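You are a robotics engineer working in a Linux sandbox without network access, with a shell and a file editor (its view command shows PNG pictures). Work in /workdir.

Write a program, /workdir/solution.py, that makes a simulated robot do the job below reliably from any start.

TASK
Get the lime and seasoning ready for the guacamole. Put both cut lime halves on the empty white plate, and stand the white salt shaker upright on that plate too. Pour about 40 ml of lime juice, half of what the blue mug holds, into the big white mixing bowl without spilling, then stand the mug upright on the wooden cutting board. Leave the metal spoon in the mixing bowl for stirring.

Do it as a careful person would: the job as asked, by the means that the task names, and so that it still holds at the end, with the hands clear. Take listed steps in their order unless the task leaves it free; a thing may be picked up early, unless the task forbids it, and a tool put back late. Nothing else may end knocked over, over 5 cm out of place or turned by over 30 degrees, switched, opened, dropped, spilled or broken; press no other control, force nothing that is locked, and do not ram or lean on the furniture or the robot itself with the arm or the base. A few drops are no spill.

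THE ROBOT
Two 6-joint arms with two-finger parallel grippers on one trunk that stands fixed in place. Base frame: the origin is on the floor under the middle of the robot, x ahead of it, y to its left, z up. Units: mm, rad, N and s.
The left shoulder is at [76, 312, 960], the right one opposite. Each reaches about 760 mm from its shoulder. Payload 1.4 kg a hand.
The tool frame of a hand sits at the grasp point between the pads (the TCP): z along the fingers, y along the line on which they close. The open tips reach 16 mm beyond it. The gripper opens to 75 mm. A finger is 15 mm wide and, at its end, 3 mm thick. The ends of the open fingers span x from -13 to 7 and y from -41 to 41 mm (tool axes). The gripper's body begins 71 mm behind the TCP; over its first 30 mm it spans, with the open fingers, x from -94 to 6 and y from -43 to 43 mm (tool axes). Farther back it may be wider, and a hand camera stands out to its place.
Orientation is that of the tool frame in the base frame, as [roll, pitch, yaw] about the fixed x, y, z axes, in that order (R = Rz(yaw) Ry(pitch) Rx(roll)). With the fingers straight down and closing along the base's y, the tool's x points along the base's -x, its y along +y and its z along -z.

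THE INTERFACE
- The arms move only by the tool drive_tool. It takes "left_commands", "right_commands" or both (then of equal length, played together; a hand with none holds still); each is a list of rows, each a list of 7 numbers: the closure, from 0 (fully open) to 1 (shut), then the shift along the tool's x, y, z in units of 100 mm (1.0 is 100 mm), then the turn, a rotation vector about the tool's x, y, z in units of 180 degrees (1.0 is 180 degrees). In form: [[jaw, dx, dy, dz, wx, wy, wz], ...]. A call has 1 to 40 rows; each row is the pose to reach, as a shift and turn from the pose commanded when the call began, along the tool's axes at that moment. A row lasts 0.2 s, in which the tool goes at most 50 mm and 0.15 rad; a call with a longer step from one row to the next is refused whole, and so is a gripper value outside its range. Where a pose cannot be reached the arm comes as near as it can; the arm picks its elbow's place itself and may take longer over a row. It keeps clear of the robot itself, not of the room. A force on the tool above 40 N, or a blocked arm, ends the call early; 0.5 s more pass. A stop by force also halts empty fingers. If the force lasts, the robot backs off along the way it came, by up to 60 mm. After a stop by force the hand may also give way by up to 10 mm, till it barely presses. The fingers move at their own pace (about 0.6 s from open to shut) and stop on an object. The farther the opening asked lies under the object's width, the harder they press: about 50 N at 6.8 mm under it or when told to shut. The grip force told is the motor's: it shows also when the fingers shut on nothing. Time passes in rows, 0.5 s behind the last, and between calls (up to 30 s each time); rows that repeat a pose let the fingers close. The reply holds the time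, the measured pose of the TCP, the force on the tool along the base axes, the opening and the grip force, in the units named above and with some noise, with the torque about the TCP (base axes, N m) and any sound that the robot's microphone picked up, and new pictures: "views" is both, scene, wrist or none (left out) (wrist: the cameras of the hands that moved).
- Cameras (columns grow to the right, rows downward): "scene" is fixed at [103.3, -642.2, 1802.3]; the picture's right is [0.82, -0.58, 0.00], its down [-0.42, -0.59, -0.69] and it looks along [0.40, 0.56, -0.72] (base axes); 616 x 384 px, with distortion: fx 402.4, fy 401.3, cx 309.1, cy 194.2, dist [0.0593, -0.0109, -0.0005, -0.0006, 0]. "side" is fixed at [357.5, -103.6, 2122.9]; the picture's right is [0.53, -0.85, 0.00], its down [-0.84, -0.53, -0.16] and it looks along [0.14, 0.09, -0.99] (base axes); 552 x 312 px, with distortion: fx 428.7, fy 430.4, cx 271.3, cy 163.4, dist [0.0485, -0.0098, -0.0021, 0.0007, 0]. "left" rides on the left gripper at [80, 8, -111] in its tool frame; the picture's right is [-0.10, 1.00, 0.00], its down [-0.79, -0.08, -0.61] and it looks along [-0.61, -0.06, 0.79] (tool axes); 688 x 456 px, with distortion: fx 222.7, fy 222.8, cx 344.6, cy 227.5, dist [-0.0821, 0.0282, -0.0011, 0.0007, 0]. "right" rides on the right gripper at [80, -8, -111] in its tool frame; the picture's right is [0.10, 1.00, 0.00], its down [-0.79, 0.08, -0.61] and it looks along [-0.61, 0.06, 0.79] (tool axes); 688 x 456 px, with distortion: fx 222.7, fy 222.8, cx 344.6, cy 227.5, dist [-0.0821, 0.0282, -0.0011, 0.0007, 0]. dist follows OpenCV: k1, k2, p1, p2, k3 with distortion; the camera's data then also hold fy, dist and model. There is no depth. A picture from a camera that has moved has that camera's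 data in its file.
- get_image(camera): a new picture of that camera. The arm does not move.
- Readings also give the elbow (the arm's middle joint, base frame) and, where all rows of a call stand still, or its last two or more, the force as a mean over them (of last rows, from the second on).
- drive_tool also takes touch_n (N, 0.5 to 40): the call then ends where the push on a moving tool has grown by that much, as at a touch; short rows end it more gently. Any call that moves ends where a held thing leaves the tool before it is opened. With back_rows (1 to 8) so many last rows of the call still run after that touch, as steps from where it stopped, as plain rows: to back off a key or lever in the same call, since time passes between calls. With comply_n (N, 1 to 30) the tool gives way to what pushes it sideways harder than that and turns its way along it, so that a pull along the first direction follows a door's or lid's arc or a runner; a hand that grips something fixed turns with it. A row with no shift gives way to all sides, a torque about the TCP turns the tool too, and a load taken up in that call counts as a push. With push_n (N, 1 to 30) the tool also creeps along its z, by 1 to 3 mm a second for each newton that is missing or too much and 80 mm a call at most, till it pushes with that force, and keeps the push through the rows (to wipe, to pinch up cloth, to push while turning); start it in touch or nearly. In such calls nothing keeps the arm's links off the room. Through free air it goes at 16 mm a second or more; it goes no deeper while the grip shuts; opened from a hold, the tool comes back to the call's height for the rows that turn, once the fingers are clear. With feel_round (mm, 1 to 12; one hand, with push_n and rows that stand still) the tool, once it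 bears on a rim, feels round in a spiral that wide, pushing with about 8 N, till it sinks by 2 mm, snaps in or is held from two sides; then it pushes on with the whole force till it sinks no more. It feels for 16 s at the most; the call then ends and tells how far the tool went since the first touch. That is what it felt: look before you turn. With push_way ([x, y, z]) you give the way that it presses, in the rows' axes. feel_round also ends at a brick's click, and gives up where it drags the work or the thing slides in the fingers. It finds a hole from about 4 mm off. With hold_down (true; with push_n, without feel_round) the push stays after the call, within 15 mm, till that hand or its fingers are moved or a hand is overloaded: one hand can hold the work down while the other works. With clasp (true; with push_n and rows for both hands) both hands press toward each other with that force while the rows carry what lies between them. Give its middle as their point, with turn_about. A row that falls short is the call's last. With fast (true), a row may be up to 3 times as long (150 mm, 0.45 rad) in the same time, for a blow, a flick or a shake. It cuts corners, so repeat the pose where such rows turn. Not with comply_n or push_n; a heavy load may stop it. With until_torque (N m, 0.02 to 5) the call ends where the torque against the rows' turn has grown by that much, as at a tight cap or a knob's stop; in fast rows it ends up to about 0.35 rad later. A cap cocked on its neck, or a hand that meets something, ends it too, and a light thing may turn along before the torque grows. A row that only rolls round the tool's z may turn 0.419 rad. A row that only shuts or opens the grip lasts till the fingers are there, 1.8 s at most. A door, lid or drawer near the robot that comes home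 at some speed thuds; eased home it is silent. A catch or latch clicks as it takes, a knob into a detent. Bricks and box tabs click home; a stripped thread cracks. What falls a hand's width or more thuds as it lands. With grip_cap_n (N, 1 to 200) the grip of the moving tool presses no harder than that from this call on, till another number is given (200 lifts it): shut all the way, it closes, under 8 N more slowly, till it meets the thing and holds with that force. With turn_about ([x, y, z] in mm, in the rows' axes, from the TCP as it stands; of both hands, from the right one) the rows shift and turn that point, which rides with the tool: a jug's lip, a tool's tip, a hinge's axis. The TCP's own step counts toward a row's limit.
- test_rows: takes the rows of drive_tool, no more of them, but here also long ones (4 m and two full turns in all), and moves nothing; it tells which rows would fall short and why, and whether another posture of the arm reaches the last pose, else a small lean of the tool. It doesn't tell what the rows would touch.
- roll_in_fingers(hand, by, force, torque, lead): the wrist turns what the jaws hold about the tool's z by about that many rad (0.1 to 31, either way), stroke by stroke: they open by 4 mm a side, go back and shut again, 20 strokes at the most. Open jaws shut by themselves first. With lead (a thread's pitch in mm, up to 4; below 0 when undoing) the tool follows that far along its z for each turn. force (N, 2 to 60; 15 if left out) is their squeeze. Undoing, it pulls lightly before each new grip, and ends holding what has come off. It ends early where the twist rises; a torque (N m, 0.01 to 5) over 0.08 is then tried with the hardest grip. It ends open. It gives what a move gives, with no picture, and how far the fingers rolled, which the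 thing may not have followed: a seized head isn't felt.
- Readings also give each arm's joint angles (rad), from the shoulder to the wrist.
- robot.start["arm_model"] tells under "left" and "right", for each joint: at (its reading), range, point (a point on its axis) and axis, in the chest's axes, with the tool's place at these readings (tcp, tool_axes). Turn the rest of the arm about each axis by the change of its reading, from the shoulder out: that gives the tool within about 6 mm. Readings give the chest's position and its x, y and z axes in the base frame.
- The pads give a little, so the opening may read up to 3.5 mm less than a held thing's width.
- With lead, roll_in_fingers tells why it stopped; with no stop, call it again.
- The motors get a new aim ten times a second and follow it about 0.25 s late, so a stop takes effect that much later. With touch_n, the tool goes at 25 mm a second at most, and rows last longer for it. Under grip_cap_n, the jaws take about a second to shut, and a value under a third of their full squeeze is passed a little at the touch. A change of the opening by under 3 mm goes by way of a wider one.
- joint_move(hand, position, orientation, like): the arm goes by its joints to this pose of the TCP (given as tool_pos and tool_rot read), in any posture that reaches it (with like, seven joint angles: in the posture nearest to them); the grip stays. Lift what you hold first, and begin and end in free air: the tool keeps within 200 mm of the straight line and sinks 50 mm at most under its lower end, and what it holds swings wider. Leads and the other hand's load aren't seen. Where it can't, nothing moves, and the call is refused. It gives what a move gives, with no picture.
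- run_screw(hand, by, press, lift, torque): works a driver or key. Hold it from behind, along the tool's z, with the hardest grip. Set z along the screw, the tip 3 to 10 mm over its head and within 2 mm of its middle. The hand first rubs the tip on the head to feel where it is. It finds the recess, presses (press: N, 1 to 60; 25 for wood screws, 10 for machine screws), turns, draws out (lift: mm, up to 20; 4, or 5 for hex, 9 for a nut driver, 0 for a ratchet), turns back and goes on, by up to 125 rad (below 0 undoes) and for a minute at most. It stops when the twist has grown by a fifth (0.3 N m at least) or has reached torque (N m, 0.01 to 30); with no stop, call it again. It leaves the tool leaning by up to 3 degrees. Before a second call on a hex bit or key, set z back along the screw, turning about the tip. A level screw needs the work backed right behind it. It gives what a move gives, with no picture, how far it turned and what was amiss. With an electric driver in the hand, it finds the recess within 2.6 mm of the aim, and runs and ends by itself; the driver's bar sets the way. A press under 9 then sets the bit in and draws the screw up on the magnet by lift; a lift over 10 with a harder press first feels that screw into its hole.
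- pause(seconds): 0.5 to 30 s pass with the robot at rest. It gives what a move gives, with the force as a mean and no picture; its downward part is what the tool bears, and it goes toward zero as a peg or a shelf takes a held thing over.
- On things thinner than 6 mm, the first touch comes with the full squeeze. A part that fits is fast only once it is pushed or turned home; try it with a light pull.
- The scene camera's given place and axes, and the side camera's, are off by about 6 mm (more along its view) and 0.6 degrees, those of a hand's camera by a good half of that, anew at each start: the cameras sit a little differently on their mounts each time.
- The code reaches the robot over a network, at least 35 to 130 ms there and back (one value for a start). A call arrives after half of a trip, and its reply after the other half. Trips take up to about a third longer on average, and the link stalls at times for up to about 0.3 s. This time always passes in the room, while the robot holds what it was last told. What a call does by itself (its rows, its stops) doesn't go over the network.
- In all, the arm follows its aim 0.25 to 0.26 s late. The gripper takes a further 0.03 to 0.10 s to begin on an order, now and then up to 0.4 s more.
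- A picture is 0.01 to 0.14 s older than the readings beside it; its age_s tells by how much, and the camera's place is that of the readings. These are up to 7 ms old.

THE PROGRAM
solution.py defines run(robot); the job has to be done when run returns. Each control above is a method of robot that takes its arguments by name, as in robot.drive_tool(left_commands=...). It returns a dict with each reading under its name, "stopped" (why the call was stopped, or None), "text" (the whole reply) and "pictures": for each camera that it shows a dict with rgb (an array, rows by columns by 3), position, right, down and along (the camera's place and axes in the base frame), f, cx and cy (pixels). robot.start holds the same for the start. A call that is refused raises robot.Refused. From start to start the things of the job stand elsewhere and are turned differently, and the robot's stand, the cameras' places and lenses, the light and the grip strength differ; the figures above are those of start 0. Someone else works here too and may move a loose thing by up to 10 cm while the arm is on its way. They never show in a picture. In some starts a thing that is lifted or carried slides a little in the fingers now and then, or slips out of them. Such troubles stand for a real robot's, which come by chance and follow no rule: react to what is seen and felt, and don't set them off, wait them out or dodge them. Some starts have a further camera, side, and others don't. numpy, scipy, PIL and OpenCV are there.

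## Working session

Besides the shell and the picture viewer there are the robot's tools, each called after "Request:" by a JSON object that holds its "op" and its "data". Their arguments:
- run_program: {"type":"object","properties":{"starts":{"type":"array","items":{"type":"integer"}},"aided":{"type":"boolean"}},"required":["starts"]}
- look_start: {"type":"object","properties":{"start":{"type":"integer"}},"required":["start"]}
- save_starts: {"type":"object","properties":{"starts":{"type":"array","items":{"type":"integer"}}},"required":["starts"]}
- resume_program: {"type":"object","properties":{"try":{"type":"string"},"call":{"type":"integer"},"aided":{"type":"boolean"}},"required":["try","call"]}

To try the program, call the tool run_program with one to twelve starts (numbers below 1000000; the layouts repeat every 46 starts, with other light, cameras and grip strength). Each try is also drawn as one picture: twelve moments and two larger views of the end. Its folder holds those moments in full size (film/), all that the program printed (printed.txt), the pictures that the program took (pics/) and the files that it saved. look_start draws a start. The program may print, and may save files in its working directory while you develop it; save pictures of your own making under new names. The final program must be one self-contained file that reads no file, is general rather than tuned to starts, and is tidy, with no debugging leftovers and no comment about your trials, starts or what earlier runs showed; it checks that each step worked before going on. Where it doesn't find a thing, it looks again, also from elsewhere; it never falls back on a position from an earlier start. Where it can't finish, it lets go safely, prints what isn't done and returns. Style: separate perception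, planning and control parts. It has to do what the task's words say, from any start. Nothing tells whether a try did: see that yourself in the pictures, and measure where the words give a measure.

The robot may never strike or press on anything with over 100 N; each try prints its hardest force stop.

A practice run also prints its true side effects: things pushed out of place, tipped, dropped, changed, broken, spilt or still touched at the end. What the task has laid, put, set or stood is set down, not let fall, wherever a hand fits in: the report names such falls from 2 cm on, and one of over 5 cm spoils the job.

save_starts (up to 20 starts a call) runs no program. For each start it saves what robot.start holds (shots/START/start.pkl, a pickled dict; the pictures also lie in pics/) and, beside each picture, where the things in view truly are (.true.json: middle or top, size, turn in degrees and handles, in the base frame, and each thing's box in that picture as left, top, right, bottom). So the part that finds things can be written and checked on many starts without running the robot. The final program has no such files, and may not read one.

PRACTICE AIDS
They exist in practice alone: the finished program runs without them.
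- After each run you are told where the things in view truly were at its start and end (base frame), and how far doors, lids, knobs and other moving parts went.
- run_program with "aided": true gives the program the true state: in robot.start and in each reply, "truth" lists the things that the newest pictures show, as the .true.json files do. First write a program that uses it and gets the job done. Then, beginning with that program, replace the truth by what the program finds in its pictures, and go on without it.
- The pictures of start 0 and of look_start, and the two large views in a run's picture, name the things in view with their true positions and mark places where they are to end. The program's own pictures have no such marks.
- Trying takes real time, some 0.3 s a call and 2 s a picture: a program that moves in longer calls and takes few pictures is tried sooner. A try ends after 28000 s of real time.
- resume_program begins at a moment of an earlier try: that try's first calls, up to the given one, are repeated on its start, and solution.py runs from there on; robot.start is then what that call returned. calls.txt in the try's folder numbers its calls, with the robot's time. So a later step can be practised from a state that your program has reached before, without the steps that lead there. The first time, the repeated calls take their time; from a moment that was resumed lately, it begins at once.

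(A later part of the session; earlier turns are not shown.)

```bash
cd /workdir; cat src/c_planning.py
```

```text
# ======================================================================================
# PLANNING: many candidate poses are rated by reach and clearance; ways go by joint angles
# ======================================================================================

ROOMY = 45.0  # a gap that is as good as any larger one
TRAVEL_GAP = 22.0
TRAIL = 18.0  # how far a travelling hand may hang below its way
HOVER = 65.0  # how far before a grasp or a setting down the straight way begins
HEAVY = 2.0  # the weight from which a load's sag matters
MOST_DROOP = 13.5 * DEG  # how far the hand may hang below its aim
EASY = 1.2  # the cost of a plan that isn't worth bettering by a stop on the way
SECOND_STOP = 2.0  # the cost of needing a further stop
TURNS = np.arange(-180, 180, 7.5) * DEG
PARKED = {hand: hand_pose((270, -380 * MIRROR[hand], 1150), 0.0, 35 * DEG) for hand in HANDS}
PAD = np.array([1.0, 0.0, 10.0])  # the middle of the fingertips' pads
FLATTEST = 70 * DEG  # the hand's pitch up to which its camera stays above what the mug stands on
FAR = 745.0  # the distance from an arm's base beyond which only the fingertips get hold of the salt
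PUSH, PUSH_GAP = 48.0, 12.0  # how far the salt is pushed, and how far beside it the finger comes down
SPOON_NECK = np.array([-58.0, 0.0, 14.0])


@dataclass
class Grip:
    opening: float  # on the way to the thing
    release: float  # on the way from it
    force: float
    widths: tuple  # the openings that a good hold may read
    press: float = 0.0  # how far the fingertips go on down before they shut
    pace: float = 14.0  # the mm a row at which the thing is lifted


GRIPS = {"lime": Grip(74, 62, 14, (36, 54)), "salt": Grip(72, 60, 40, (36.5, 44)),
         "mug": Grip(42, 38, 60, (0.8, 26), pace=4.0), "spoon": Grip(34, 26, 30, (1.2, 16), press=6.0)}


class Room:
    """What an arm has to keep clear of."""

    def __init__(self, world, hand, without=()):
        names = [name for name in world.anchors if name not in without and world.holders[name] != hand]
        self.to_board = inverse(world.pose("board"))
        self.walls = [(inverse(world.pose(name)), shape_of(name).walls) for name in names if shape_of(name).walls]
        self.balls = [placed(world.pose(name), shape_of(name).knobs) for name in names
                      if shape_of(name).knobs is not None] + world.leaning_spoon

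    def ground_gap(self, spheres):
        """The least gap to counter and board."""
        beyond = np.abs(carry(self.to_board, spheres[..., :3]) - UP * BOARD_THICKNESS / 2)
        beyond -= np.r_[BOARD_HALF, BOARD_THICKNESS / 2]
        board = np.linalg.norm(np.maximum(beyond, 0), axis=-1) + np.minimum(beyond.max(-1), 0)
        return (np.minimum(board, spheres[..., 2] - COUNTER_TOP) - spheres[..., 3]).min(-1)

    def thing_gap(self, spheres):
        """The least gap to the things and to whatever stands behind the board."""
        centres, radii = spheres[..., :3].reshape(-1, 3), spheres[..., 3].ravel()
        gap = np.minimum(ROOMY + radii, BOARD_HALF[0] + 25 - carry(self.to_board, centres)[:, 0])
        for to_thing, walls in self.walls:
            local = carry(to_thing, centres)
            near = np.flatnonzero(np.linalg.norm(local, axis=1) < 150 + ROOMY + radii)
            section = np.c_[np.hypot(local[near, 0], local[near, 1]), local[near, 2]]
            for r0, z0, r1, z1, thickness in walls:
                start, run = np.array([r0, z0]), np.array([r1 - r0, z1 - z0])
                nearest = start + np.clip((section - start) @ run / (run @ run), 0, 1)[:, None] * run
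                gap[near] = np.minimum(gap[near], np.linalg.norm(section - nearest, axis=1) - thickness)
        for balls in self.balls:
            low, high = (balls[:, :3] - balls[:, 3:]).min(0), (balls[:, :3] + balls[:, 3:]).max(0)
            near = np.flatnonzero(np.linalg.norm(centres - np.clip(centres, low, high), axis=1) < ROOMY + radii)
            gap[near] = np.minimum(gap[near], (cdist(centres[near], balls[:, :3]) - balls[:, 3]).min(1))
        return (gap - radii).reshape(spheres.shape[:-1]).min(-1)

    def gap(self, spheres):
        return np.minimum(self.ground_gap(spheres), self.thing_gap(spheres))


def worry(margin, scale=5.0):
    """The cost of a small margin; endless where none is left."""
    return np.where(margin > 0, np.exp(-np.maximum(margin, 0) / scale), np.inf)


def add_cost(costs, cost_of, poses):
    """Add to the costs of those poses that aren't ruled out yet."""
    able = np.flatnonzero(np.isfinite(costs))
    if len(able):
        costs[able] += cost_of(poses[able])


def combinations(*values):
    """Arrays that together run through every combination of the values."""
    return [array.ravel() for array in np.meshgrid(*values, indexing="ij")]


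def backed_off(tool, distance):
    """Tool poses drawn back along the fingers and upward: the way of open fingers."""
    return shift(distance * unit(0.6 * UP - tool[..., :3, 2])) @ tool


def lifted(tool, distance):
    """Tool poses raised and drawn back a little: the way of a load."""
    return shift(distance * unit(3 * UP - tool[..., :3, 2])) @ tool


def landing(name, in_hand, pitch=FLATTEST):
    """Tool poses in a thing's frame, from where it first touches to where it stands.

    A mug that has swung so far in the fingers that the hand would need more than this pitch
    touches with its foot's edge, and is rocked upright about that.
    """
    tool = inverse(in_hand)
    excess = np.pi - tilt_of(tool) - pitch
    if name != "mug" or excess < 2 * DEG:
        return tool[None]
    edge = spin(2, bearing(tool[:3, 2])) @ shift([MUG_FOOT, 0, 0])
    tools = edge @ spin(1, np.linspace(excess, 0, 20)) @ inverse(edge) @ tool
    pads = carry(tools, [PAD])[:, 0]
    return shift(pads - pads[0]) @ tools[0]


def straight_way(arm, start, goal):
    """Joint angles along the straight way between two tool poses."""
    twist = twist_between(start, goal)
    count = 1 + int(max(np.linalg.norm(twist[:3]) / 4, np.linalg.norm(twist[3:]) / DEG))
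    return arm.solve(np.array([nudged(start, twist * k) for k in np.linspace(0, 1, count + 1)]))[0]


class Planner:
    """Plans for one arm in the room as it is known now, without some things."""

    def __init__(self, world, hand, without=()):
        self.world, self.hand, self.arm = world, hand, world.arm(hand)
        self.room = Room(world, hand, without)
        self.load = world.load_of(hand) if world.load_of(hand) not in without else None

    def heading(self, place):
        return bearing(place - ARM_BASE[self.hand])

    def cost(self, tools, opening):
        """How near tool poses are to the arm's limits and to bumping into something."""
        def bumping(angles):
            body, fingers = arm_spheres(self.hand, self.arm.frames(angles), opening)
            return 2 * worry(self.room.gap(body)) + worry(self.room.thing_gap(fingers), 4.0)

        angles, slack = self.arm.solve(tools)
        costs = worry(slack - 0.5) + 0.1 * (angles[:, 4] - np.pi / 2) ** 2 + 0.03 * angles[:, 5] ** 2
        add_cost(costs, bumping, angles)
        return costs

    def visit_cost(self, tools, opening, costs=0.0):
        """The cost of coming to tool poses and of leaving them along the straight ways."""
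        costs = costs + 0.3 * worry(self.arm.solve(lifted(tools, HOVER))[1] + 3)
        add_cost(costs, lambda tools: self.cost(tools, opening), tools)
        for distance in (12, 25, 45, HOVER):
            add_cost(costs, lambda tools: 0.15 * self.cost(backed_off(tools, distance), opening), tools)
        return costs

    def droop_cost(self, tools, name, in_hand):
        """The cost of how far the hand hangs below its aim with this thing in it."""
        if shape_of(name).weight < HEAVY:
            return np.zeros(len(tools))
        angles = self.arm.solve(tools)[0]
        give = arm_give(self.hand, angles, carry(in_hand, [shape_of(name).centre])[0])
        aims = self.arm.read_pose(angles + 0.9 * shape_of(name).weight * give)
        droop = np.arccos(np.clip((np.sum(aims[:, :3, :3] * tools[:, :3, :3], (1, 2)) - 1) / 2, -1, 1))
        return np.exp(np.minimum(droop - MOST_DROOP, 5 * DEG) / (1.2 * DEG))

    def setting(self, name, in_hand, poses, costs):
        """The best of these poses for setting down a thing so held, and its cost."""
        def load_cost(tools):
            spheres = [placed(lifted(tools, height) @ in_hand, shape_of(name).spheres) for height in (0, 15, 30)]
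            return worry(self.room.thing_gap(np.concatenate(spheres, 1)) + 2, 8.0)

        in_hand = inverse(landing(name, in_hand)[-1])
        tools = poses @ inverse(in_hand)
        costs = self.visit_cost(tools, GRIPS[kind_of(name)].release, costs)
        add_cost(costs, load_cost, tools)
        add_cost(costs, lambda tools: self.droop_cost(tools, name, in_hand), tools)
        return poses[costs.argmin()], costs.min()

    def raised(self, angles, height):
        """A posture with the tool so much higher, drawn toward the robot as far as that needs."""
        tool = self.arm.frames(angles)[3]
        inward = -level(self.heading(tool[:3, 3]))
        across = np.cross(inward, UP)
        options = [nudged(tool, np.r_[height * UP + back * inward, -across * rise * DEG])
                   for back, rise in itertools.product((0, 20, 45, 80, 130), (0, 10, 20))]
        found, slack = self.arm.solve(np.array(options))
        return found[np.argmax(np.minimum(slack, 3))]

    def detours(self, start, goal):
        heights = (0, 30, 60, 100, 150, 200)
        outs, ins = ([end] + [self.raised(end, height) for height in heights[1:]] for end in (start, goal))
        for i, j in sorted(itertools.product(range(len(heights)), repeat=2), key=lambda ij: sum(ij) + max(ij)):
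            yield [start, outs[i], ins[j], goal]
        parked = self.arm.solve(PARKED[self.hand])[0]
        for i, j in itertools.product((1, 3, 5), repeat=2):
            yield [start, outs[i], np.r_[outs[i][0], parked[1:]], np.r_[ins[j][0], parked[1:]], ins[j], goal]

    def route(self, goal):
        """Legs of joint angles from where the arm is to a tool pose, clear of everything and no higher than needed."""
        start, (goal, slack) = self.world.angles(self.hand), self.arm.solve(goal)
        if slack < -6:
            raise Trouble("the place is out of reach")
        room, best, best_lack = copy.copy(self.room), None, np.inf
        room.balls = room.balls + [self.world.spheres(other) + [0, 0, 0, 15] for other in HANDS if other != self.hand]
        for stops in self.detours(start, goal):
            legs = [np.linspace(a, b, 2 + int(np.abs(b - a).max() / 0.02)) for a, b in zip(stops, stops[1:])
                    if a is not b]
            frames = self.arm.frames(np.vstack(legs))
            parts = list(arm_spheres(self.hand, frames, self.world.opening[self.hand]))
            if self.load:
                poses = frames[3] @ self.world.in_hand(self.load)
                parts.append(placed(poses, shape_of(self.load).spheres))
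                if self.load == "mug" and tilt_of(poses).max() > max(21 * DEG, *tilt_of(poses[[0, -1]])) + 4 * DEG:
                    continue
            way = np.r_[0, np.cumsum(np.linalg.norm(np.diff(frames[3][:, :3, 3], axis=0), axis=1))]
            gaps = np.array([room.gap(spheres - [0, 0, TRAIL, 0]) for spheres in parts])
            wanted = np.minimum(np.minimum(gaps[:, :1] + 0.2 * way, gaps[:, -1:] + 0.2 * (way[-1] - way)), TRAVEL_GAP)
            lack = (wanted - gaps).max()
            if lack < best_lack:
                best, best_lack = legs, lack
            if lack < 2:
                break
        if best_lack > 0.7 * TRAVEL_GAP:
            raise Trouble("there is no free way")
        return best


# ---- goals: goal(planner, name, in_hand) tells the best pose for a thing so held, and its cost


def on_plate(world, name):
    if name not in world.anchors or "plate" not in world.anchors or world.holders[name]:
        return False
    return np.linalg.norm((world.place(name) - world.place("plate"))[:2]) < (42 if name == "salt" else 68)


def all_turns(places, costs):
    """Upright poses at these places, turned every way, with the places' costs."""
    return (shift(places)[:, None] @ spin(2, TURNS)).reshape(-1, 4, 4), np.repeat(costs, len(TURNS))


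def onto_plate(planner, name, in_hand):
    """The lime halves go to the edge of the plate's floor and leave room for the salt."""
    world = planner.world
    middle = world.place("plate") + PLATE_FLOOR * UP
    inner = middle + np.vstack([[0, 0, 0], ring(15, 0, 0, 8)[:, :3], ring(28, 0, 0, 16)[:, :3]])
    if name == "salt":
        return planner.setting(name, in_hand, *all_turns(inner, np.zeros(len(inner))))
    outer = middle + np.vstack([ring(43, 0, 0, 20), ring(33, 0, 0, 16)])[:, :3]
    room = cdist(outer, inner)
    for other in LIMES:
        if other != name and on_plate(world, other):
            room = np.minimum(room, cdist([world.place(other)], inner))
    costs = 1.5 * worry(room.max(1) - FOOTPRINT["lime"] - FOOTPRINT["salt"], 9.0) - (outer - middle)[:, 0] / 1000
    return planner.setting(name, in_hand, *all_turns(outer, costs + 0.05))


def board_spots(world, name, step):
    """Places on the board that are well away from its edges and from the other things."""
    size, spots = FOOTPRINT[kind_of(name)], grid(world.place("board"), BOARD_HALF, step) + BOARD_TOP * UP
    spots = spots[world.on_board(spots, size + 20)]
    for other in world.anchors:
        if other not in (name, "board", "plate"):
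            outline = carry(world.pose(other), np.vstack([solid.corners for solid in shape_of(other).solids]))
            spots = spots[cdist(spots[:, :2], outline[:, :2]).min(1) > size + 15]
            spots = spots[np.linalg.norm((spots - world.place(other))[:, :2], axis=1) > FOOTPRINT[kind_of(other)]]
    return spots


def overhangs(world, name, poses):
    """The cost of a spoon's handle that reaches over the board's edge at these poses."""
    ends = carry(poses, [[SPOON_END if name == "spoon" else 0, 0, 0]])[:, 0]
    return np.where(world.on_board(ends, 10), 0.0, np.inf)


def onto_board(planner, name, in_hand):
    """Somewhere in easy reach on the board, clear of the ways that the spoon has to take."""
    world = planner.world
    spots = board_spots(world, name, 30)
    costs = np.linalg.norm((spots - ARM_BASE[planner.hand])[:, :2], axis=1) / 1000
    if name != "spoon" and "spoon" in world.anchors:
        base = min(ARM_BASE.values(), key=lambda base: np.linalg.norm(base - world.place("spoon")))
        ways = np.vstack([np.linspace(base, world.place(end), 30) for end in ("spoon", "bowl")])
        costs += 1.5 * np.exp(-(cdist(spots[:, :2], ways[:, :2]).min(1) / 110) ** 2)
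    pose, cost = None, np.inf
    for some in np.array_split(np.argsort(costs), 1 + len(spots) // 35):
        if len(some) and np.isinf(cost):
            poses, extra = all_turns(spots[some], costs[some])
            pose, cost = planner.setting(name, in_hand, poses, extra + overhangs(world, name, poses))
    return pose, cost


def into_bowl(planner, name, in_hand):
    """The hand rolls over, so that the spoon's head comes to the bowl's floor with its handle over the rim."""
    floor = planner.world.place("bowl") + BOWL_FLOOR * UP
    heading, pitch, roll = combinations(planner.heading(floor) + np.arange(-45, 46, 7.5) * DEG,
                                        np.arange(30, 94, 4) * DEG, np.arange(-135, 136, 4.5) * DEG)
    poses = hand_pose([0, 0, 0], heading, pitch) @ spin(2, roll) @ in_hand
    askew = np.arcsin(-poses[:, 2, 0]) - 46 * DEG
    index, along = combinations(np.flatnonzero(np.abs(askew) < 14 * DEG), (-40, -25, -10, 5))
    poses = poses[index]
    poses[:, :3, 3] = floor + along[:, None] * level(bearing(poses[:, :3, 0]))
    head = placed(poses, SPOON_SPHERES[SPOON_SPHERES[:, 0] > -20])
    poses[:, 2, 3] += floor[2] - (head[..., 2] - head[..., 3]).min(1)
    tools = poses @ inverse(in_hand)

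    def leaning(poses):
        gap = planner.room.thing_gap(placed(poses, SPOON_SPHERES[SPOON_SPHERES[:, 0] < -60]))
        return worry(gap, 3.0) + gap / 50

    costs = np.where(planner.arm.solve(tools)[1] > 0, (askew[index] / (25 * DEG)) ** 2, np.inf)
    add_cost(costs, leaning, poses)
    costs = planner.visit_cost(tools, GRIPS[name].release, costs)
    return poses[costs.argmin()], costs.min()


@dataclass
class Pour:
    """Ways of tilting the mug sideways about its lip; each field may hold many."""
    lip: np.ndarray  # the place over which the lip stays, as high as the mug's lowest point
    way: np.ndarray  # the bearing toward which the mug tilts
    side: np.ndarray  # 1 or -1: the lip is a quarter turn left or right of the handle

    def __getitem__(self, index):
        return Pour(self.lip[index], self.way[index], self.side[index])

    def pose(self, tilt):
        return (shift(self.lip + MUG_HEIGHT * np.cos(tilt) * UP) @ spin(2, self.way) @ spin(1, tilt)
                @ shift([-MUG_WALL, 0, -MUG_HEIGHT]) @ spin(2, -self.side * np.pi / 2))


def over_bowl(planner, name, in_hand):
    """The mug pours near the bowl's middle, above its rim and toward the scene camera; this tells a Pour."""
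    rim = planner.world.place("bowl") + BOWL_HEIGHT * UP
    offsets = np.vstack([[0, 0, 0], ring(25, 0, 0, 6)[:, :3], ring(50, 0, 0, 12)[:, :3]])
    index, height, way, side = combinations(np.arange(len(offsets)), (14, 26), np.arange(30, 170, 10) * DEG, (-1, 1))
    pours = Pour(rim + offsets[index] + height[:, None] * UP, planner.heading(rim) - side * way, side)
    costs = (np.linalg.norm(offsets[index] + 12 * level(pours.way), axis=1) / 60) ** 4 + height / 150
    costs += 0.2 * (1 - np.cos(pours.way - bearing(planner.world.scene_eye - rim)))
    for tilt in np.array([80, 66, 48]) * DEG:
        tools = pours.pose(tilt) @ inverse(in_hand)
        add_cost(costs, lambda tools: (planner.cost(tools, 14) + planner.droop_cost(tools, name, in_hand)) / 2, tools)
        add_cost(costs, lambda pours: worry(planner.room.gap(placed(pours.pose(tilt), SHAPES[name].spheres))), pours)
    return pours[costs.argmin()], costs.min()


# ---- grasps


@dataclass
class Move:
    """A grasp and the goal that it is chosen for; without a goal, a push or a look."""
    cost: float
    hand: str = None
    tool: np.ndarray = None
    goal: object = None


def pinch(point, depth, heading, pitch, cost=0.0):
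    """Holds on a point of the spoon, with the fingertips so far below it."""
    askew = np.array([0, -8, 8, -16, 16]) * DEG
    place = point + (6 * np.cos(pitch) + 5 * np.sin(pitch) - depth) * UP
    return hand_pose(place, heading + askew, pitch) @ shift(-PAD), cost + (askew / (20 * DEG)) ** 2


def holds_on(name):
    """Lists of tool poses in a thing's frame, with their costs; those of one list hold it much alike."""
    kind = kind_of(name)
    if kind == "lime":
        return [(hand_pose(22 * UP, TURNS, pitch * DEG), 0.0) for pitch in (20, 28, 35, 41, 46, 50, 53)]
    if kind == "salt":
        return [(hand_pose(height * UP, TURNS, pitch * DEG) @ shift([3, 0, -depth]), cost)
                for height, depth, cost in ((68, 0, 0.0), (79, 4, 0.1), (84, 10, 0.5))
                for pitch in (40, 50, 58, 65, 71, 76, 80, 83)]
    if kind == "spoon":
        return [pinch(np.array([x, 0, z]), z - 2, end, pitch * DEG, cost) for end in (0, np.pi)
                for x, z, cost in ((-108, 7, 0.0), (-122, 5, 0.2)) for pitch in (18, 28, 37, 44)]
    return [(hand_pose([[39.5, 0, height]], np.pi, pitch * DEG) @ shift([4, 0, -16]), cost)
            for pitch, height, cost in ((40, 42, 0.0), (50, 46, 0.15), (55, 50, 0.4), (60, 52, 0.7), (66, 55, 1.1))]


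def holds_for_a_stop(name):
    """Holds that will do for turning a thing or for bringing it nearer."""
    if name == "spoon":
        return [pinch(SPOON_NECK, 3, end, pitch * DEG) for end in (0, np.pi) for pitch in (5, 15, 25, 33, 40, 46, 51)]
    if name == "salt":
        turn, roll = combinations(np.arange(-180, 180, 5) * DEG, np.array([0, -12, 12]) * DEG)
        tops = np.outer(87 - 20 * np.abs(roll), UP)
        return holds_on(name) + [
            (hand_pose(tops, turn, pitch * DEG) @ spin(2, roll) @ shift([3, 0, -short]), (short / 11)**3 + np.abs(roll))
            for short in (8, 11, 13, 15) for pitch in (80, 82, 84, 87, 90)]
    if name == "mug":
        return holds_on(name) + [
            (hand_pose((MUG_HEIGHT - 11) * UP + side * MUG_WALL * level(part + np.pi / 2), part, pitch * DEG)
             @ shift([2, 0, -2]), 0.0)
            for side in (-1, 1) for pitch in (10, 25, 40, 55) for part in np.array_split(TURNS, 16)]
    return holds_on(name)


def plan_grasp(world, name, goal, holds):
    """The move that is best for taking the thing and for the goal after that."""
    pose, best = world.pose(name), Move(np.inf)
    options = []
    for hand in HANDS:
        taker, carrier = Planner(world, hand), Planner(world, hand, [name])
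        for tools, extra in holds:
            costs = taker.visit_cost(pose @ tools, GRIPS[kind_of(name)].opening, extra)
            tool = tools[costs.argmin()]
            options.append((costs.min() + carrier.droop_cost([pose] @ tool, name, inverse(tool))[0], carrier, tool))
    for cost, carrier, tool in sorted(options, key=lambda option: option[0]):
        if cost < best.cost:
            cost += goal(carrier, name, inverse(tool))[1]
            best = min(best, Move(cost, carrier.hand, pose @ tool, goal), key=lambda move: move.cost)
    return best


def stop_on_the_way(world, name, goal):
    """A goal: a pose on the board from which the thing is easily brought to this goal."""
    spots = np.vstack([world.place(name), board_spots(world, name, 45)])
    apart = np.linalg.norm((spots - world.place(name))[:, :2], axis=1)
    spots = spots[np.argsort(apart)[:12 if name == "mug" else 40]]
    poses, costs = all_turns(spots, np.full(len(spots), np.inf))
    for hand in HANDS:
        planner = Planner(world, hand, [name])
        options = [(np.min(extra) + goal(planner, name, inverse(tools[0]))[1], tools[0])
                   for tools, extra in holds_on(name)]
        for rest, tool in sorted(options, key=lambda option: option[0])[:4]:
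            costs = np.minimum(costs, planner.visit_cost(poses @ tool, GRIPS[kind_of(name)].opening, rest))
    if shape_of(name).round:
        costs = np.repeat(costs.reshape(len(spots), -1).min(1), len(TURNS))
    else:
        easy = np.argsort(costs)[:200]
        turns = np.abs(wrap(bearing(poses[:, None, :3, 0]) - bearing(poses[easy, :3, 0])))
        gone = cdist(poses[:, :2, 3], poses[easy, :2, 3])
        costs = np.minimum(costs, np.min(costs[easy] + SECOND_STOP + turns / (40 * DEG) + gone / 200, 1))
    if name == "spoon":
        costs += overhangs(world, name, poses)
        poses = np.vstack([poses @ spin(0, lean * DEG) for lean in (0, -20, 20)])
        costs = np.r_[costs, costs + 0.2, costs + 0.2]
    return lambda planner, name, in_hand: planner.setting(name, in_hand, poses, costs)


def remoteness(places):
    """The level distance from the nearer arm's base."""
    return np.min([np.linalg.norm((places - base)[..., :2], axis=-1) for base in ARM_BASE.values()], 0)


def sweep(hand, tool, distance):
    """The turn about the arm's base that carries a tool pose (or each of many) so far toward its x."""
    out = (tool[..., :3, 3] - ARM_BASE[hand]) * [1, 1, 0]
    angle = distance * np.sign(np.cross(out, tool[..., :3, 0])[..., 2]) / np.linalg.norm(out, axis=-1)
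    return shift(ARM_BASE[hand]) @ spin(2, angle) @ shift(-ARM_BASE[hand])


def plan_push(world):
    """A hand rolled on its side reaches farther: its lower finger sweeps the salt by its foot toward the other arm."""
    place, best = world.place("salt"), Move(np.inf)
    for hand in HANDS:
        planner = Planner(world, hand, ["salt"])
        hook, side, overlap = combinations(np.arange(-12, 17, 2) * DEG, (-1, 1), np.arange(2, 21))
        touches = hand_pose(place + 27 * UP, planner.heading(place) + side * hook, 85 * DEG) @ spin(2, side * np.pi / 2)
        touches = touches @ shift(np.c_[np.full(len(side), -FOOTPRINT["salt"] - 6), 39 * side, overlap - 16])
        tools, pushes = sweep(hand, touches, -PUSH_GAP) @ touches, sweep(hand, touches, PUSH)
        ends = pushes @ shift(place)
        costs = worry(remoteness(place) - remoteness(ends[:, :3, 3]) - 20) + worry(planner.arm.solve(tools)[1] - 2)
        costs += 4 * worry(overlap, 6.0) - hook / (20 * DEG)
        costs[~world.on_board(ends[:, :3, 3], 35)] = np.inf
        add_cost(costs, lambda ends: worry(planner.room.thing_gap(placed(ends, SHAPES["salt"].spheres))), ends)
        add_cost(costs, lambda tools: planner.cost(tools, GRIPS["salt"].opening), pushes @ touches)
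        costs = planner.visit_cost(tools, GRIPS["salt"].opening, costs)
        best = min(best, Move(costs.min(), hand, tools[costs.argmin()]), key=lambda move: move.cost)
    return best


def plan_move(world, name, goal):
    """The move to the goal or, where that is hard, to a stop from which it is easier."""
    if name == "salt" and remoteness(world.place(name)) > FAR and (push := plan_push(world)).hand:
        return push
    move = plan_grasp(world, name, goal, holds_on(name))
    if move.cost > EASY:
        detour = plan_grasp(world, name, stop_on_the_way(world, name, goal), holds_for_a_stop(name))
        if detour.cost + 0.4 < move.cost:
            return detour
    if not move.hand:
        raise Trouble(f"the {name} is out of reach")
    return move


def plan_look(world, point, slant, nearest):
    """A free hand and a tool pose from which its camera looks down on a point at about this slant."""
    best = Move(np.inf)
    for hand in (hand for hand in HANDS if not world.load_of(hand)):
        planner = Planner(world, hand)
        heading, pitch, roll, aside, distance = combinations(
            planner.heading(point) + np.arange(-40, 41, 20) * DEG, np.arange(5, 90, 8) * DEG,
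            np.array([-100, -55, 0, 55, 100]) * DEG, np.array([16, 22, 28]) * DEG, nearest + np.array([0, 35, 80, 140]))
        tools = hand_pose([0, 0, 0], heading, pitch) @ spin(2, roll)
        cameras = tools @ world.mounts[hand] @ spin(0, aside)
        tools[:, :3, 3] = point - distance[:, None] * cameras[:, :3, 2] - cameras[:, :3, 3]
        costs = ((np.arccos(-cameras[:, 2, 2]) - slant) / (20 * DEG)) ** 2 + distance / 400 + 0.15 * roll**2
        add_cost(costs, lambda tools: worry(tools[:, 2, 3] - BOARD_TOP - 50), tools)
        add_cost(costs, lambda tools: planner.cost(tools, FULL_OPENING), tools)
        add_cost(costs, lambda tools: planner.cost(shift(-18 * UP) @ tools, FULL_OPENING), tools)
        best = min(best, Move(costs.min(), hand, tools[costs.argmin()]), key=lambda move: move.cost)
    if not best.hand:
        raise Trouble("no hand can look there")
    return best
```

```bash
cd /workdir; cat src/e_job.py
```

```text
# ======================================================================================
# THE JOB: each step is done, checked, and tried anew where the check fails
# ======================================================================================

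TRIES = 5
LIGHT_GRIP = 8.0  # the squeeze at which the mug's handle turns in the fingers
JUICE_TO_KEEP, JUICE_SLACK = 40.0, 8.0
# The mug's tilt at which it is still safe to carry, at which it is about to pour, and at which half is left.
CARRY_TILT, READY_TILT, HALF_TILT = 48 * DEG, 61 * DEG, 75.7 * DEG
ML_FOR_A_RAD = 4.3 / DEG


class Job:
    def __init__(self, robot):
        self.world = World()
        self.body = Body(robot, self.world)
        self.views = []
        self.last_seen = {}
        self.pour_tilt, self.poured, self.spoon_laid = HALF_TILT, False, False

    # ---- seeing

    def look(self, *cameras, at=()):
        """Take pictures. Search anew for the things looked at, and for others that have moved.

        Tell whether the pictures confirm all the things that were looked at.
        """
        world = self.world
        for name in world.anchors:
            if name in at or world.holders[name]:
                world.unsettle(name)
        self.views = [self.body.picture(camera) for camera in cameras]
        sureness = world.absorb_all(self.views)
        least = dict.fromkeys(sureness, -0.15 if "scene" in cameras else -1.0)
        least.update({name: -0.06 for name in sureness if world.holders[name] in cameras})
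        least.update(dict.fromkeys(at, SURE))
        doubted = [name for name in sureness if sureness[name] < least[name]]
        if doubted:
            more = [*self.body.cameras, *(world.holders[name] for name in doubted if world.holders[name])]
            self.views += [self.body.picture(camera) for camera in more if camera not in cameras]
            for name in doubted:
                if world.holders[name]:
                    world.look_between_fingers(name, self.views)
                else:
                    world.look_for(name, self.views, world.place(name), 130)
            sureness = world.absorb_all(self.views)
        return all(sureness[name] > SURE for name in at)

    def inspect(self, point, slant, nearest, at=()):
        """Look down on a point with a hand's camera, from no nearer than so many mm."""
        move = plan_look(self.world, point, slant, nearest)
        self.make_room(move.hand)
        self.travel(move.hand, move.tool)
        return self.look(move.hand, at=at)

    def survey(self):
        """Find the things that aren't known, from the parked hands and then from above the board."""
        world = self.world
        self.views = [self.body.picture(camera) for camera in (*self.body.cameras, *HANDS)]
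        for view in self.views[-2:]:
            if world.opening[view.name] > 70:
                world.calibrate_mount(view)
        missing = world.survey(self.views)
        for across in (0, -200, 200, -400):
            if missing and "board" in world.anchors:
                fixed = self.views[:len(self.body.cameras)]
                self.inspect(carry(world.pose("board"), [[0, across, BOARD_THICKNESS]])[0], 40 * DEG, 280)
                self.views = fixed + self.views
                missing = world.survey(self.views)

    def lose(self, name):
        self.last_seen[name] = self.world.place(name)
        self.world.forget(name)

    def need(self, *names):
        """Find those of the things that aren't known: where they were last seen, and else anywhere."""
        world = self.world
        if all(name in world.anchors for name in names):
            return
        self.make_room(None)
        self.look(*self.body.cameras, *HANDS)
        for name in names:
            if name not in world.anchors and name in self.last_seen:
                world.look_for(name, self.views, self.last_seen[name], 220)
        if any(name not in world.anchors for name in names):
            self.survey()
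        for name in names:
            if name not in world.anchors:
                raise Trouble(f"the {name} can't be found")

    # ---- moving

    def rise(self):
        """Bring the hands up from wherever they hang, and park them."""
        for hand in HANDS:
            tool = self.world.tool(hand)
            if tool[2, 3] < BOARD_TOP + 60:
                options = hand_pose([tool[0, 3] - 10, tool[1, 3], BOARD_TOP + 60], 0.0, np.arange(10, 60, 5) * DEG)
                slack = self.world.arm(hand).solve(options)[1]
                self.body.slide(hand, options[np.argmax(np.minimum(slack, 5))], 35)
            self.body.slide(hand, PARKED[hand], 35)

    def travel(self, hand, tool):
        if not self.world.load_of(hand):
            self.body.correct_aim(hand)
        for leg in Planner(self.world, hand).route(tool):
            self.body.follow(hand, leg, 22 if self.world.load_of(hand) else 34)
        self.body.settle(hand, tool, 8.0, 2)

    def slide(self, hand, tool, pace, tolerance):
        self.body.slide(hand, tool, pace, keep_bias=True)
        self.body.settle(hand, tool, tolerance)

    def park(self, hand):
        if np.linalg.norm(self.world.tool(hand)[:3, 3] - PARKED[hand][:3, 3]) > 40:
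            self.travel(hand, PARKED[hand])

    def make_room(self, hand):
        for other in HANDS:
            if other != hand and not self.world.load_of(other):
                self.park(other)

    # ---- taking and setting down

    def approach(self, name, hand, tool):
        """Bring the open fingers round a thing, looking twice on the way; tell whether it has stayed for that."""
        world, planned = self.world, self.world.pose(name)
        self.make_room(hand)
        self.body.open(hand, GRIPS[kind_of(name)].opening)
        self.travel(hand, backed_off(tool, HOVER))
        for cameras, distance, tolerance in (((hand, "scene"), 25, 3.0), ((hand,), 0, 1.5)):
            if not self.look(*cameras, at=[name]):
                self.lose(name)
                raise Trouble(f"the {name} isn't where it was")
            moved = twist_between(planned, world.pose(name)) * ([1, 1, 1, 0, 0, not shape_of(name).round])
            aim = nudged(planned, moved) @ inverse(planned) @ tool
            miss = twist_between(tool, aim)
            if np.linalg.norm(miss[:3]) > 14 or np.linalg.norm(miss[3:]) > 15 * DEG:
                self.body.slide(hand, backed_off(tool, HOVER), 14)
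                return False
            self.slide(hand, backed_off(aim, distance), 12, tolerance)
        return True

    def take(self, name, hand):
        world, body, grip = self.world, self.body, GRIPS[kind_of(name)]
        if grip.press:
            body.slide(hand, shift(-grip.press * UP) @ world.tool(hand), 4, keep_bias=True)
        width = body.squeeze(hand, grip.force)
        if not grip.widths[0] < width < grip.widths[1]:
            raise Trouble(f"the fingers shut to {width:.0f} mm on the {name}")
        tool = world.tool(hand)
        hold = inverse(tool) @ world.pose(name)
        world.put_in_hand(name, hand, hold)
        body.weight[hand] = shape_of(name).weight
        body.slide(hand, lifted(tool, HOVER), grip.pace)
        body.weigh(hand)
        body.settle(hand, lifted(tool, HOVER), 8.0, 1)
        self.look(hand)
        if name == "mug" and (not self.look(hand, "scene", at=[name]) or mismatch(hold, world.in_hand(name)) > 50):
            self.put_back(name)
            raise Trouble("the mug has swung in the fingers")

    def push(self, name, hand):
        """Push a thing along with the finger that is beside it."""
        tool = self.world.tool(hand)
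        for distance in (PUSH_GAP + PUSH, PUSH):
            self.body.slide(hand, sweep(hand, tool, distance) @ tool, 4, keep_bias=True)
        self.leave(name, hand, sweep(hand, tool, PUSH) @ self.world.pose(name), GRIPS[name].opening)

    def aim_at(self, name, goal):
        """What the goal tells for the held thing as it is held now."""
        world = self.world
        aim, cost = goal(Planner(world, world.holders[name]), name, world.in_hand(name))
        if not np.isfinite(cost):
            raise Trouble(f"there is no place for the {name} in reach")
        return aim

    def touch_down(self, hand, tools):
        """Lower the load along the tool poses of its landing."""
        body = self.body
        body.slide(hand, shift(-2 * UP) @ tools[0], 6, keep_bias=True)
        body.settle(hand, tools[0], 3.0, 2)
        body.unload(hand)
        if len(tools) > 1:
            body.squeeze(hand, LIGHT_GRIP)
            body.follow(hand, self.world.arm(hand).solve(tools)[0], 4)

    def lower(self, name, goal, *support):
        """Bring a held thing to its goal, looking twice on the way; tell its pose there."""
        world, hand = self.world, self.world.holders[name]
        for count in range(4):
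            pose = self.aim_at(name, goal)
            hover = lifted(pose @ landing(name, world.in_hand(name))[0], HOVER)
            if count and mismatch(world.tool(hand), hover) < 35:
                break
            self.travel(hand, hover)
            if not self.look(hand, "scene", at=support):
                raise Trouble(f"the {support[0]} isn't under the {name}")
        self.slide(hand, lifted(pose @ landing(name, world.in_hand(name))[0], 20), 12, 3.0)
        self.look(hand)
        self.touch_down(hand, pose @ landing(name, world.in_hand(name)))
        return pose

    def leave(self, name, hand, pose, opening):
        """Draw the hand away from a thing, and see that it stands at this pose."""
        self.world.put(name, pose, 4.0)
        self.withdraw(hand, opening)
        if not self.look(hand, at=[name]):
            self.lose(name)
            raise Trouble(f"the {name} isn't where it was left")

    def let_go(self, name, pose):
        self.leave(name, self.world.holders[name], pose, GRIPS[kind_of(name)].release)

    def set_down(self, name, goal, *support):
        self.let_go(name, self.lower(name, goal, *support))

    def put_back(self, name):
        """Set a thing that has just been lifted straight down again, without turning the hand."""
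        world, hand = self.world, self.world.holders[name]
        tools = landing(name, world.in_hand(name), np.pi - tilt_of(world.tool(hand)))
        above = world.tool(hand) @ inverse(tools[0])
        pose = shift(world.grounded(above[:3, 3], name)) @ spin(2, bearing(above[:3, 0]))
        self.touch_down(hand, pose @ tools)
        self.let_go(name, pose)

    def withdraw(self, hand, opening):
        self.body.weight[hand] = 0.0
        self.body.open(hand, opening)
        self.body.slide(hand, backed_off(self.world.tool(hand), HOVER), 14)

    def fetch(self, name, goal):
        """Take a thing in a way that suits the goal, setting it down on the way where that helps."""
        if self.world.holders[name]:
            self.set_down(name, onto_board)
        for _ in range(6):
            move = plan_move(self.world, name, goal)
            if not self.approach(name, move.hand, move.tool):
                continue
            if not move.goal:
                self.push(name, move.hand)
            else:
                self.take(name, move.hand)
                if move.goal is goal:
                    return
                self.set_down(name, move.goal)
        raise Trouble(f"no good hold on the {name} was found")

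    # ---- the steps

    def get_ready(self):
        self.rise()
        self.survey()
        self.need("board")

    def put_on_plate(self, name):
        self.need("plate", name)
        if not on_plate(self.world, name):
            self.fetch(name, onto_plate)
            self.set_down(name, onto_plate, "plate")

    def tilt_mug(self, pour, tilt, pace, tolerance):
        world, hand = self.world, self.world.holders["mug"]
        self.slide(hand, pour.pose(tilt) @ inverse(world.in_hand("mug")), pace, tolerance)

    def pour_out(self, pour):
        """Tilt the mug as far as leaves the juice to keep, and back."""
        world, body, hand = self.world, self.body, self.world.holders["mug"]
        try:
            self.tilt_mug(pour, self.pour_tilt - 2 * DEG, 2.5, 10.0)
            self.look(hand, *body.cameras)
            for _ in range(4):
                short = self.pour_tilt - tilt_of(world.pose("mug"))
                if short > 0.25 * DEG:
                    lip = shift(carry(pour.pose(self.pour_tilt), [MUG_HEIGHT * UP])[0]) @ spin(2, pour.way)
                    body.slide(hand, lip @ spin(1, short) @ inverse(lip) @ world.tool(hand), 2.5, keep_bias=True)
            body.wait(1.0)
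        finally:
            self.tilt_mug(pour, READY_TILT, 10, 10.0)

    def juice_left(self):
        """The ml that the scene camera shows in the tilted mug, or NaN where it shows no clear level."""
        self.look(self.world.holders["mug"], *self.body.cameras)
        amount, fit = self.world.juice(self.views[1])
        return amount if fit > 0.7 else np.nan

    def pour(self):
        world = self.world
        self.need("bowl", "mug")
        self.fetch("mug", over_bowl)
        hand = world.holders["mug"]
        for _ in range(3):
            pour, bowl, hold = self.aim_at("mug", over_bowl), world.pose("bowl"), world.in_hand("mug")
            self.travel(hand, pour.pose(CARRY_TILT) @ inverse(hold))
            seen = self.look(hand, "scene", at=["bowl", "mug"])
            if seen and mismatch(bowl, world.pose("bowl")) < 10 and mismatch(hold, world.in_hand("mug")) < 25:
                break
        else:
            raise Trouble("the mug doesn't come to rest over the bowl")
        self.tilt_mug(pour, READY_TILT, 8, 5.0)
        level_is_clear = abs(self.juice_left() - 2 * JUICE_TO_KEEP) < JUICE_SLACK
        self.pour_out(pour)
        self.poured = True
        excess = self.juice_left() - JUICE_TO_KEEP
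        if level_is_clear and excess > JUICE_SLACK:
            self.pour_tilt += (excess - JUICE_SLACK / 2) / ML_FOR_A_RAD
            self.pour_out(pour)
        self.tilt_mug(pour, CARRY_TILT, 10, 10.0)

    def stand_mug(self):
        self.need("mug")
        if not self.world.holders["mug"] and not self.mug_stands():
            self.fetch("mug", onto_board)
        if self.world.holders["mug"]:
            self.set_down("mug", onto_board)

    def lay_spoon(self):
        world = self.world
        self.need("bowl")
        if self.spoon_near_bowl() and self.sees_spoon_in_bowl():
            return
        self.need("spoon")
        world.leaning_spoon = []
        if not world.holders["spoon"]:
            self.inspect(carry(world.pose("spoon"), [SPOON_NECK])[0], 30 * DEG, 170, at=["spoon"])
        self.fetch("spoon", into_bowl)
        hand = world.holders["spoon"]
        pose = self.lower("spoon", into_bowl, "bowl")
        self.lose("spoon")
        self.withdraw(hand, GRIPS["spoon"].release)
        world.leaning_spoon = [placed(pose, SPOON_SPHERES + [0, 0, 0, 8])]
        if not self.sees_spoon_in_bowl():
            raise Trouble("the spoon doesn't show in the bowl")

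    def spoon_near_bowl(self):
        """Whether the spoon is missing and was last seen over the bowl."""
        if "spoon" in self.world.anchors or "spoon" not in self.last_seen:
            return False
        return np.linalg.norm((self.last_seen["spoon"] - self.world.place("bowl"))[:2]) < BOWL_RADIUS + 30

    def sees_spoon_in_bowl(self):
        for slant in (20 * DEG, 55 * DEG):
            self.inspect(self.world.place("bowl") + BOWL_HEIGHT / 2 * UP, slant, 270, at=["bowl"])
            self.spoon_laid = self.world.spoon_in_bowl(self.views[0]) > 0.16
            if self.spoon_laid:
                break
        return self.spoon_laid

    # ---- what is done

    def mug_stands(self):
        world = self.world
        return "mug" in world.anchors and not world.holders["mug"] and world.on_board(world.place("mug"), 35)

    def steps(self):
        """The steps in their order: what each is for, whether that holds now, and how it is done."""
        world = self.world
        limes = sorted(LIMES, key=lambda name: world.place(name)[0] if name in world.anchors else np.inf)
        return [*((f"the {name} on the plate", on_plate(world, name), partial(self.put_on_plate, name))
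                  for name in (*limes, "salt")),
                ("half of the juice in the bowl", self.poured, self.pour),
                ("the mug on the board", self.poured and self.mug_stands(), self.stand_mug),
                ("the spoon in the bowl", self.spoon_laid, self.lay_spoon)]

    def review(self):
        """Clear the hands away, and see whether all is still in its place."""
        self.make_room(None)
        self.look(*self.body.cameras, *HANDS)

    # ---- coping

    def recover(self):
        """Get the hands out of whatever went wrong, and look how things stand."""
        world, body = self.world, self.body
        for hand in HANDS:
            if world.load_of(hand) and not body.holds(hand):
                self.lose(world.load_of(hand))
            if not world.load_of(hand) and (body.closure[hand] == 1 or world.tool(hand)[2, 3] < BOARD_TOP + 100):
                self.withdraw(hand, min(world.opening[hand] + 25, FULL_OPENING))
        self.look(*body.cameras)

    def attempt(self, step):
        for count in range(TRIES):
            try:
                if count:
                    self.recover()
                return step()
            except Trouble as trouble:
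                print("Trouble:", trouble)
        raise Trouble("too many tries have failed")

    def put_away(self):
        for hand in HANDS:
            if self.world.load_of(hand):
                self.set_down(self.world.load_of(hand), onto_board)
        self.make_room(None)

    def work(self):
        self.attempt(self.get_ready)
        for _ in range(16):
            if all(holds for _, holds, _ in self.steps()):
                self.attempt(self.review)
            left = [step for _, holds, step in self.steps() if not holds]
            if not left:
                return
            self.attempt(left[0])
        raise Trouble("things don't stay in their places")


def run(robot):
    job = Job(robot)
    try:
        job.work()
        print("All is done.")
    except Trouble as trouble:
        print("Giving up:", trouble)
        with contextlib.suppress(Trouble):
            job.attempt(job.put_away)
        print("Not done:", "; ".join(purpose for purpose, holds, _ in job.steps() if not holds))
```

```bash
cd /workdir; ls runs | tail -12; ls runs/041_start290 | head -40; cat dev/hook.py | head -120; cat dev/resume.py
```

```text
040_start326
040_start372
041_start286
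041_start288
041_start290
041_start291
041_start292
041_start293
041_start294
041_start295
041_start297
041_start379
calls.txt
film
film.png
joints.pkl
log.txt
pics
printed.txt
solution.py
v004.jpg
v005.jpg
v006.jpg
v007.jpg
v010.jpg
v011.jpg
v013.jpg
v017.jpg
v019.jpg
v020.jpg
v023.jpg
v028.jpg
v033.jpg
v034.jpg
v036.jpg
v043.jpg
v047.jpg
v048.jpg
v050.jpg
v055.jpg
v059.jpg
v060.jpg
v063.jpg
v068.jpg
v072.jpg
v073.jpg
v075.jpg
v076.jpg
v077.jpg
v078.jpg
v081.jpg
v082.jpg


# ---------------------------------------------------------------- dev hook
import pickle, time, traceback, copy
np.set_printoptions(precision=1, suppress=True, linewidth=200)
LOG = open('log.txt', 'w')
def log(*a): print(*a, file=LOG, flush=True)
def _wrap(cls, name, before=None, after=None):
    old = getattr(cls, name)
    def new(self, *a, **k):
        if before: before(self, *a, **k)
        r = old(self, *a, **k)
        if after: after(self, r, *a, **k)
        return r
    setattr(cls, name, new)
JL = open('joints.pkl', 'wb')
COUNT = dict(calls=0, pics=0)
def _draw(w, v, k=1):
    im = np.ascontiguousarray(np.uint8(np.clip(v.rgb[..., ::-1], 0, 255)))
    z = np.zeros((6, len(w.mean)))
    for m in w.thing_marks(v, {n: z for n in list(w.anchors) + ['camera']}):
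        px, st = v.trace(m.points, m.normals); sc = np.linalg.norm(st, axis=1)
        miss, step = v.find_edges(m.colour, px, unit(st), np.clip(2 * sc, 3, 7))
        for a, o, s, c in zip(px, miss, step, sc):
            im[int(a[1] + .5), int(a[0] + .5)] = (255, 0, 255) if s < .1 else (0, 255, 0) if abs(o) < max(1.5, 1.8 * c) else (0, 0, 255)
    return im
def _pic(self, v, camera):
    COUNT['pics'] += 1; COUNT['calls'] += 1; v.n = COUNT['calls']
def _abs_before(w, v):
    v.before = {h: w.tool(h) for h in HANDS}
    pickle.dump((w.__dict__, v.name, v.raw), open(f'w{v.n:03d}.pkl', 'wb')) if not getattr(v, 'saved', 0) else 0
    v.saved = 1
def _abs(w, fits, v):
    d = twist_between(v.before[v.name], w.tool(v.name)) if v.name in HANDS else np.zeros(6)
    log(f"  see {v.n} {v.name} dtool {d[:3]} {d[3:] / DEG}", ' '.join(f"{n[:3]}:{a:.2f}/{b:.2f}" for n, (a, b) in fits.items()))
    for n, h in w.holders.items():
        if h: log(f"    held {n} foot {w.place(n)} tilt {tilt_of(w.pose(n)) / DEG:.1f} moved {w.mean[w.slots[n]][:3]} {w.mean[w.slots[n]][3:] / DEG}")
    cv2.imwrite(f'v{v.n:03d}.jpg', _draw(w, v), [1, 93])
def _view(v, r, name, picture): v.raw = picture
def _note(b, r, reply):
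    COUNT['reply'] = reply
    if 'truth' in reply and reply['truth']: COUNT['truth'] = reply['truth']
def _send(b, r, h, poses, **k):
    R = COUNT['reply']; t = b.world.tool(h)
    pickle.dump((COUNT['calls'], h, poses, b.world.read[h], R[h + '_joint angles'], b.world.load_of(h), R[h + '_force']), JL); JL.flush()
    log(f"    call {COUNT['calls']} t={R['t']} {h[0]} rows {len(poses)} at {t[:3, 3]} p{np.arccos(-t[2, 2]) / DEG:.0f} lead {(b.aim[h] - b.world.read[h])[:3, 3]} F {R[h + '_force']} w {R[h + '_width']} g {R[h + '_gripper_force']}", k or '')
class _Robot:
    def __init__(s, r): s.r = r; s.start = r.start; s.Refused = r.Refused
    def get_image(s, **k): return s.r.get_image(**k)
    def __getattr__(s, n):
        def f(**k):
            r = getattr(s.r, n)(**k); COUNT['calls'] += 1
            extra = [l for l in r['text'].split('\n') if l.strip() and not l.startswith(('t:', 'left_', 'right_', 'chest', 'truth')) and 'joints allow' not in l and not (l.startswith('Done') and len(l) < 40)]
            extra = [l for l in extra if not l.startswith('stops so far')]
            if r['stopped'] or extra: log('    !!', r['stopped'], ' | '.join(extra)[:400])
            return r
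        return f
_wrap(View, '__init__', None, _view); _wrap(Body, 'picture', None, _pic); _wrap(World, 'absorb', _abs_before, _abs); _wrap(Body, 'note', None, _note); _wrap(Body, 'send', None, _send)
_wrap(Body, 'settle', None, lambda b, r, h, g, *a, **k: log(f"   settled {twist_between(b.world.tool(h), g)[:3]}"))
_wrap(World, 'search', None, lambda w, r, n, *a, **k: log(f"  search {n} {r[0][:3, 3]} yaw {bearing(r[0][:3, 0]) / DEG:.0f} merit {r[1]:.2f}"))
for _n in ('take', 'push', 'set_down', 'let_go', 'park', 'survey', 'pour', 'recover', 'lay_spoon', 'hang_spoon'):
    if hasattr(Job, _n): _wrap(Job, _n, (lambda n: lambda j, *a, **k: log(n.upper(), *[x for x in a if isinstance(x, str)], f"cpu {time.process_time():.0f}"))(_n))
def dump(j):
    w = j.world
    for n in w.anchors: log('  world', n, w.place(n), f"yaw {bearing(w.pose(n)[:3, 0]) / DEG:.0f} tilt {tilt_of(w.pose(n)) / DEG:.0f}")
    for h in HANDS: log('  arm', h, w.mean[w.slots[h + ' arm']] / np.r_[[DEG] * 6, 1, 1, 1, [DEG] * 3], 'mount', w.mean[w.slots[h]][:3])

def tr(name):
    return [{k: v for k, v in t.items() if k not in ('box', 'handles', 'name', 'size')} for t in COUNT.get('truth', []) if t.get('name') == name][:1]
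_wrap(Body, 'wait', None, lambda b, r, s: log('   WAIT tilt', f"{tilt_of(b.world.pose('mug')) / DEG:.2f}", tr('mug'), tr('mixing bowl')))
_wrap(Job, 'stand_mug', None, lambda j, r: log('   MUG', tr('mug'), tr('mixing bowl')))
_wrap(Job, 'review', None, lambda j, r: dump(j))
_wrap(Job, 'get_ready', None, lambda j, r: dump(j))
_wrap(World, 'spoon_in_bowl', None, lambda w, r, v: log(f'   SPOONLINE {r:.2f}'))
_wrap(World, 'juice', None, lambda w, r, v: log(f'   JUICE {r[0]:.0f} fit {r[1]:.2f} {v.name}'))
_pm = plan_move
def plan_move(w, n, g):
    m = _pm(w, n, g); log(f'PLAN {n} {m.hand} cost {m.cost:.2f}', 'stop' if m.goal is not g else ''); return m
_print = print
def print(*a, **k):
    if k: return _print(*a, **k)
    log('##', *a); _print(*a)
_run = run
def run(robot):
    try: _run(_Robot(robot))
    except Exception:
        log(traceback.format_exc()); _print(traceback.format_exc()[-400:])

class _Resumed:
    def __init__(s, r):
        s.r = r; s.Refused = r.Refused; s.start = dict(r.start); s.start['pictures'] = {}
        for c in ('scene', 'side', 'left', 'right'):
            try: s.start['pictures'][c] = r.get_image(camera=c)['pictures'][c]
            except Exception: pass
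    def __getattr__(s, n): return getattr(s.r, n)
_run1 = run
def run(robot): _run1(_Resumed(robot))
```

```bash
cd /workdir; cat runs/041_start290/printed.txt | head -30; sed -n 60,85p runs/041_start290/calls.txt | cut -c1-220
```

```text
Trouble: the right arm was stopped: stopped in row 8 (right hand): the held thing left the tool; the commanded pose is now the measured one
Trouble: the salt isn't where it was
Trouble: the salt isn't where it was
Trouble: the salt isn't where it was
Trouble: the salt isn't where it was
Giving up: too many tries have failed
Not done: the salt on the plate; half of the juice in the bowl; the mug on the board; the spoon in the bowl
60 120.8 s get_image
61 124.3 s drive_tool
62 125.7 s drive_tool
63 125.8 s get_image
64 128.0 s drive_tool
65 129.3 s drive_tool
66 131.5 s drive_tool
67 133.9 s drive_tool
68 134.1 s get_image
69 137.6 s drive_tool
70 138.8 s drive_tool
71 141.0 s drive_tool
72 141.3 s get_image
73 141.4 s get_image
74 146.3 s drive_tool
75 146.4 s get_image
76 146.5 s get_image
77 146.6 s get_image
78 146.8 s get_image
79 156.5 s drive_tool
80 160.4 s drive_tool
81 160.5 s get_image
82 160.7 s get_image
83 163.1 s get_image
84 165.5 s get_image
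85 165.7 s get_image
```

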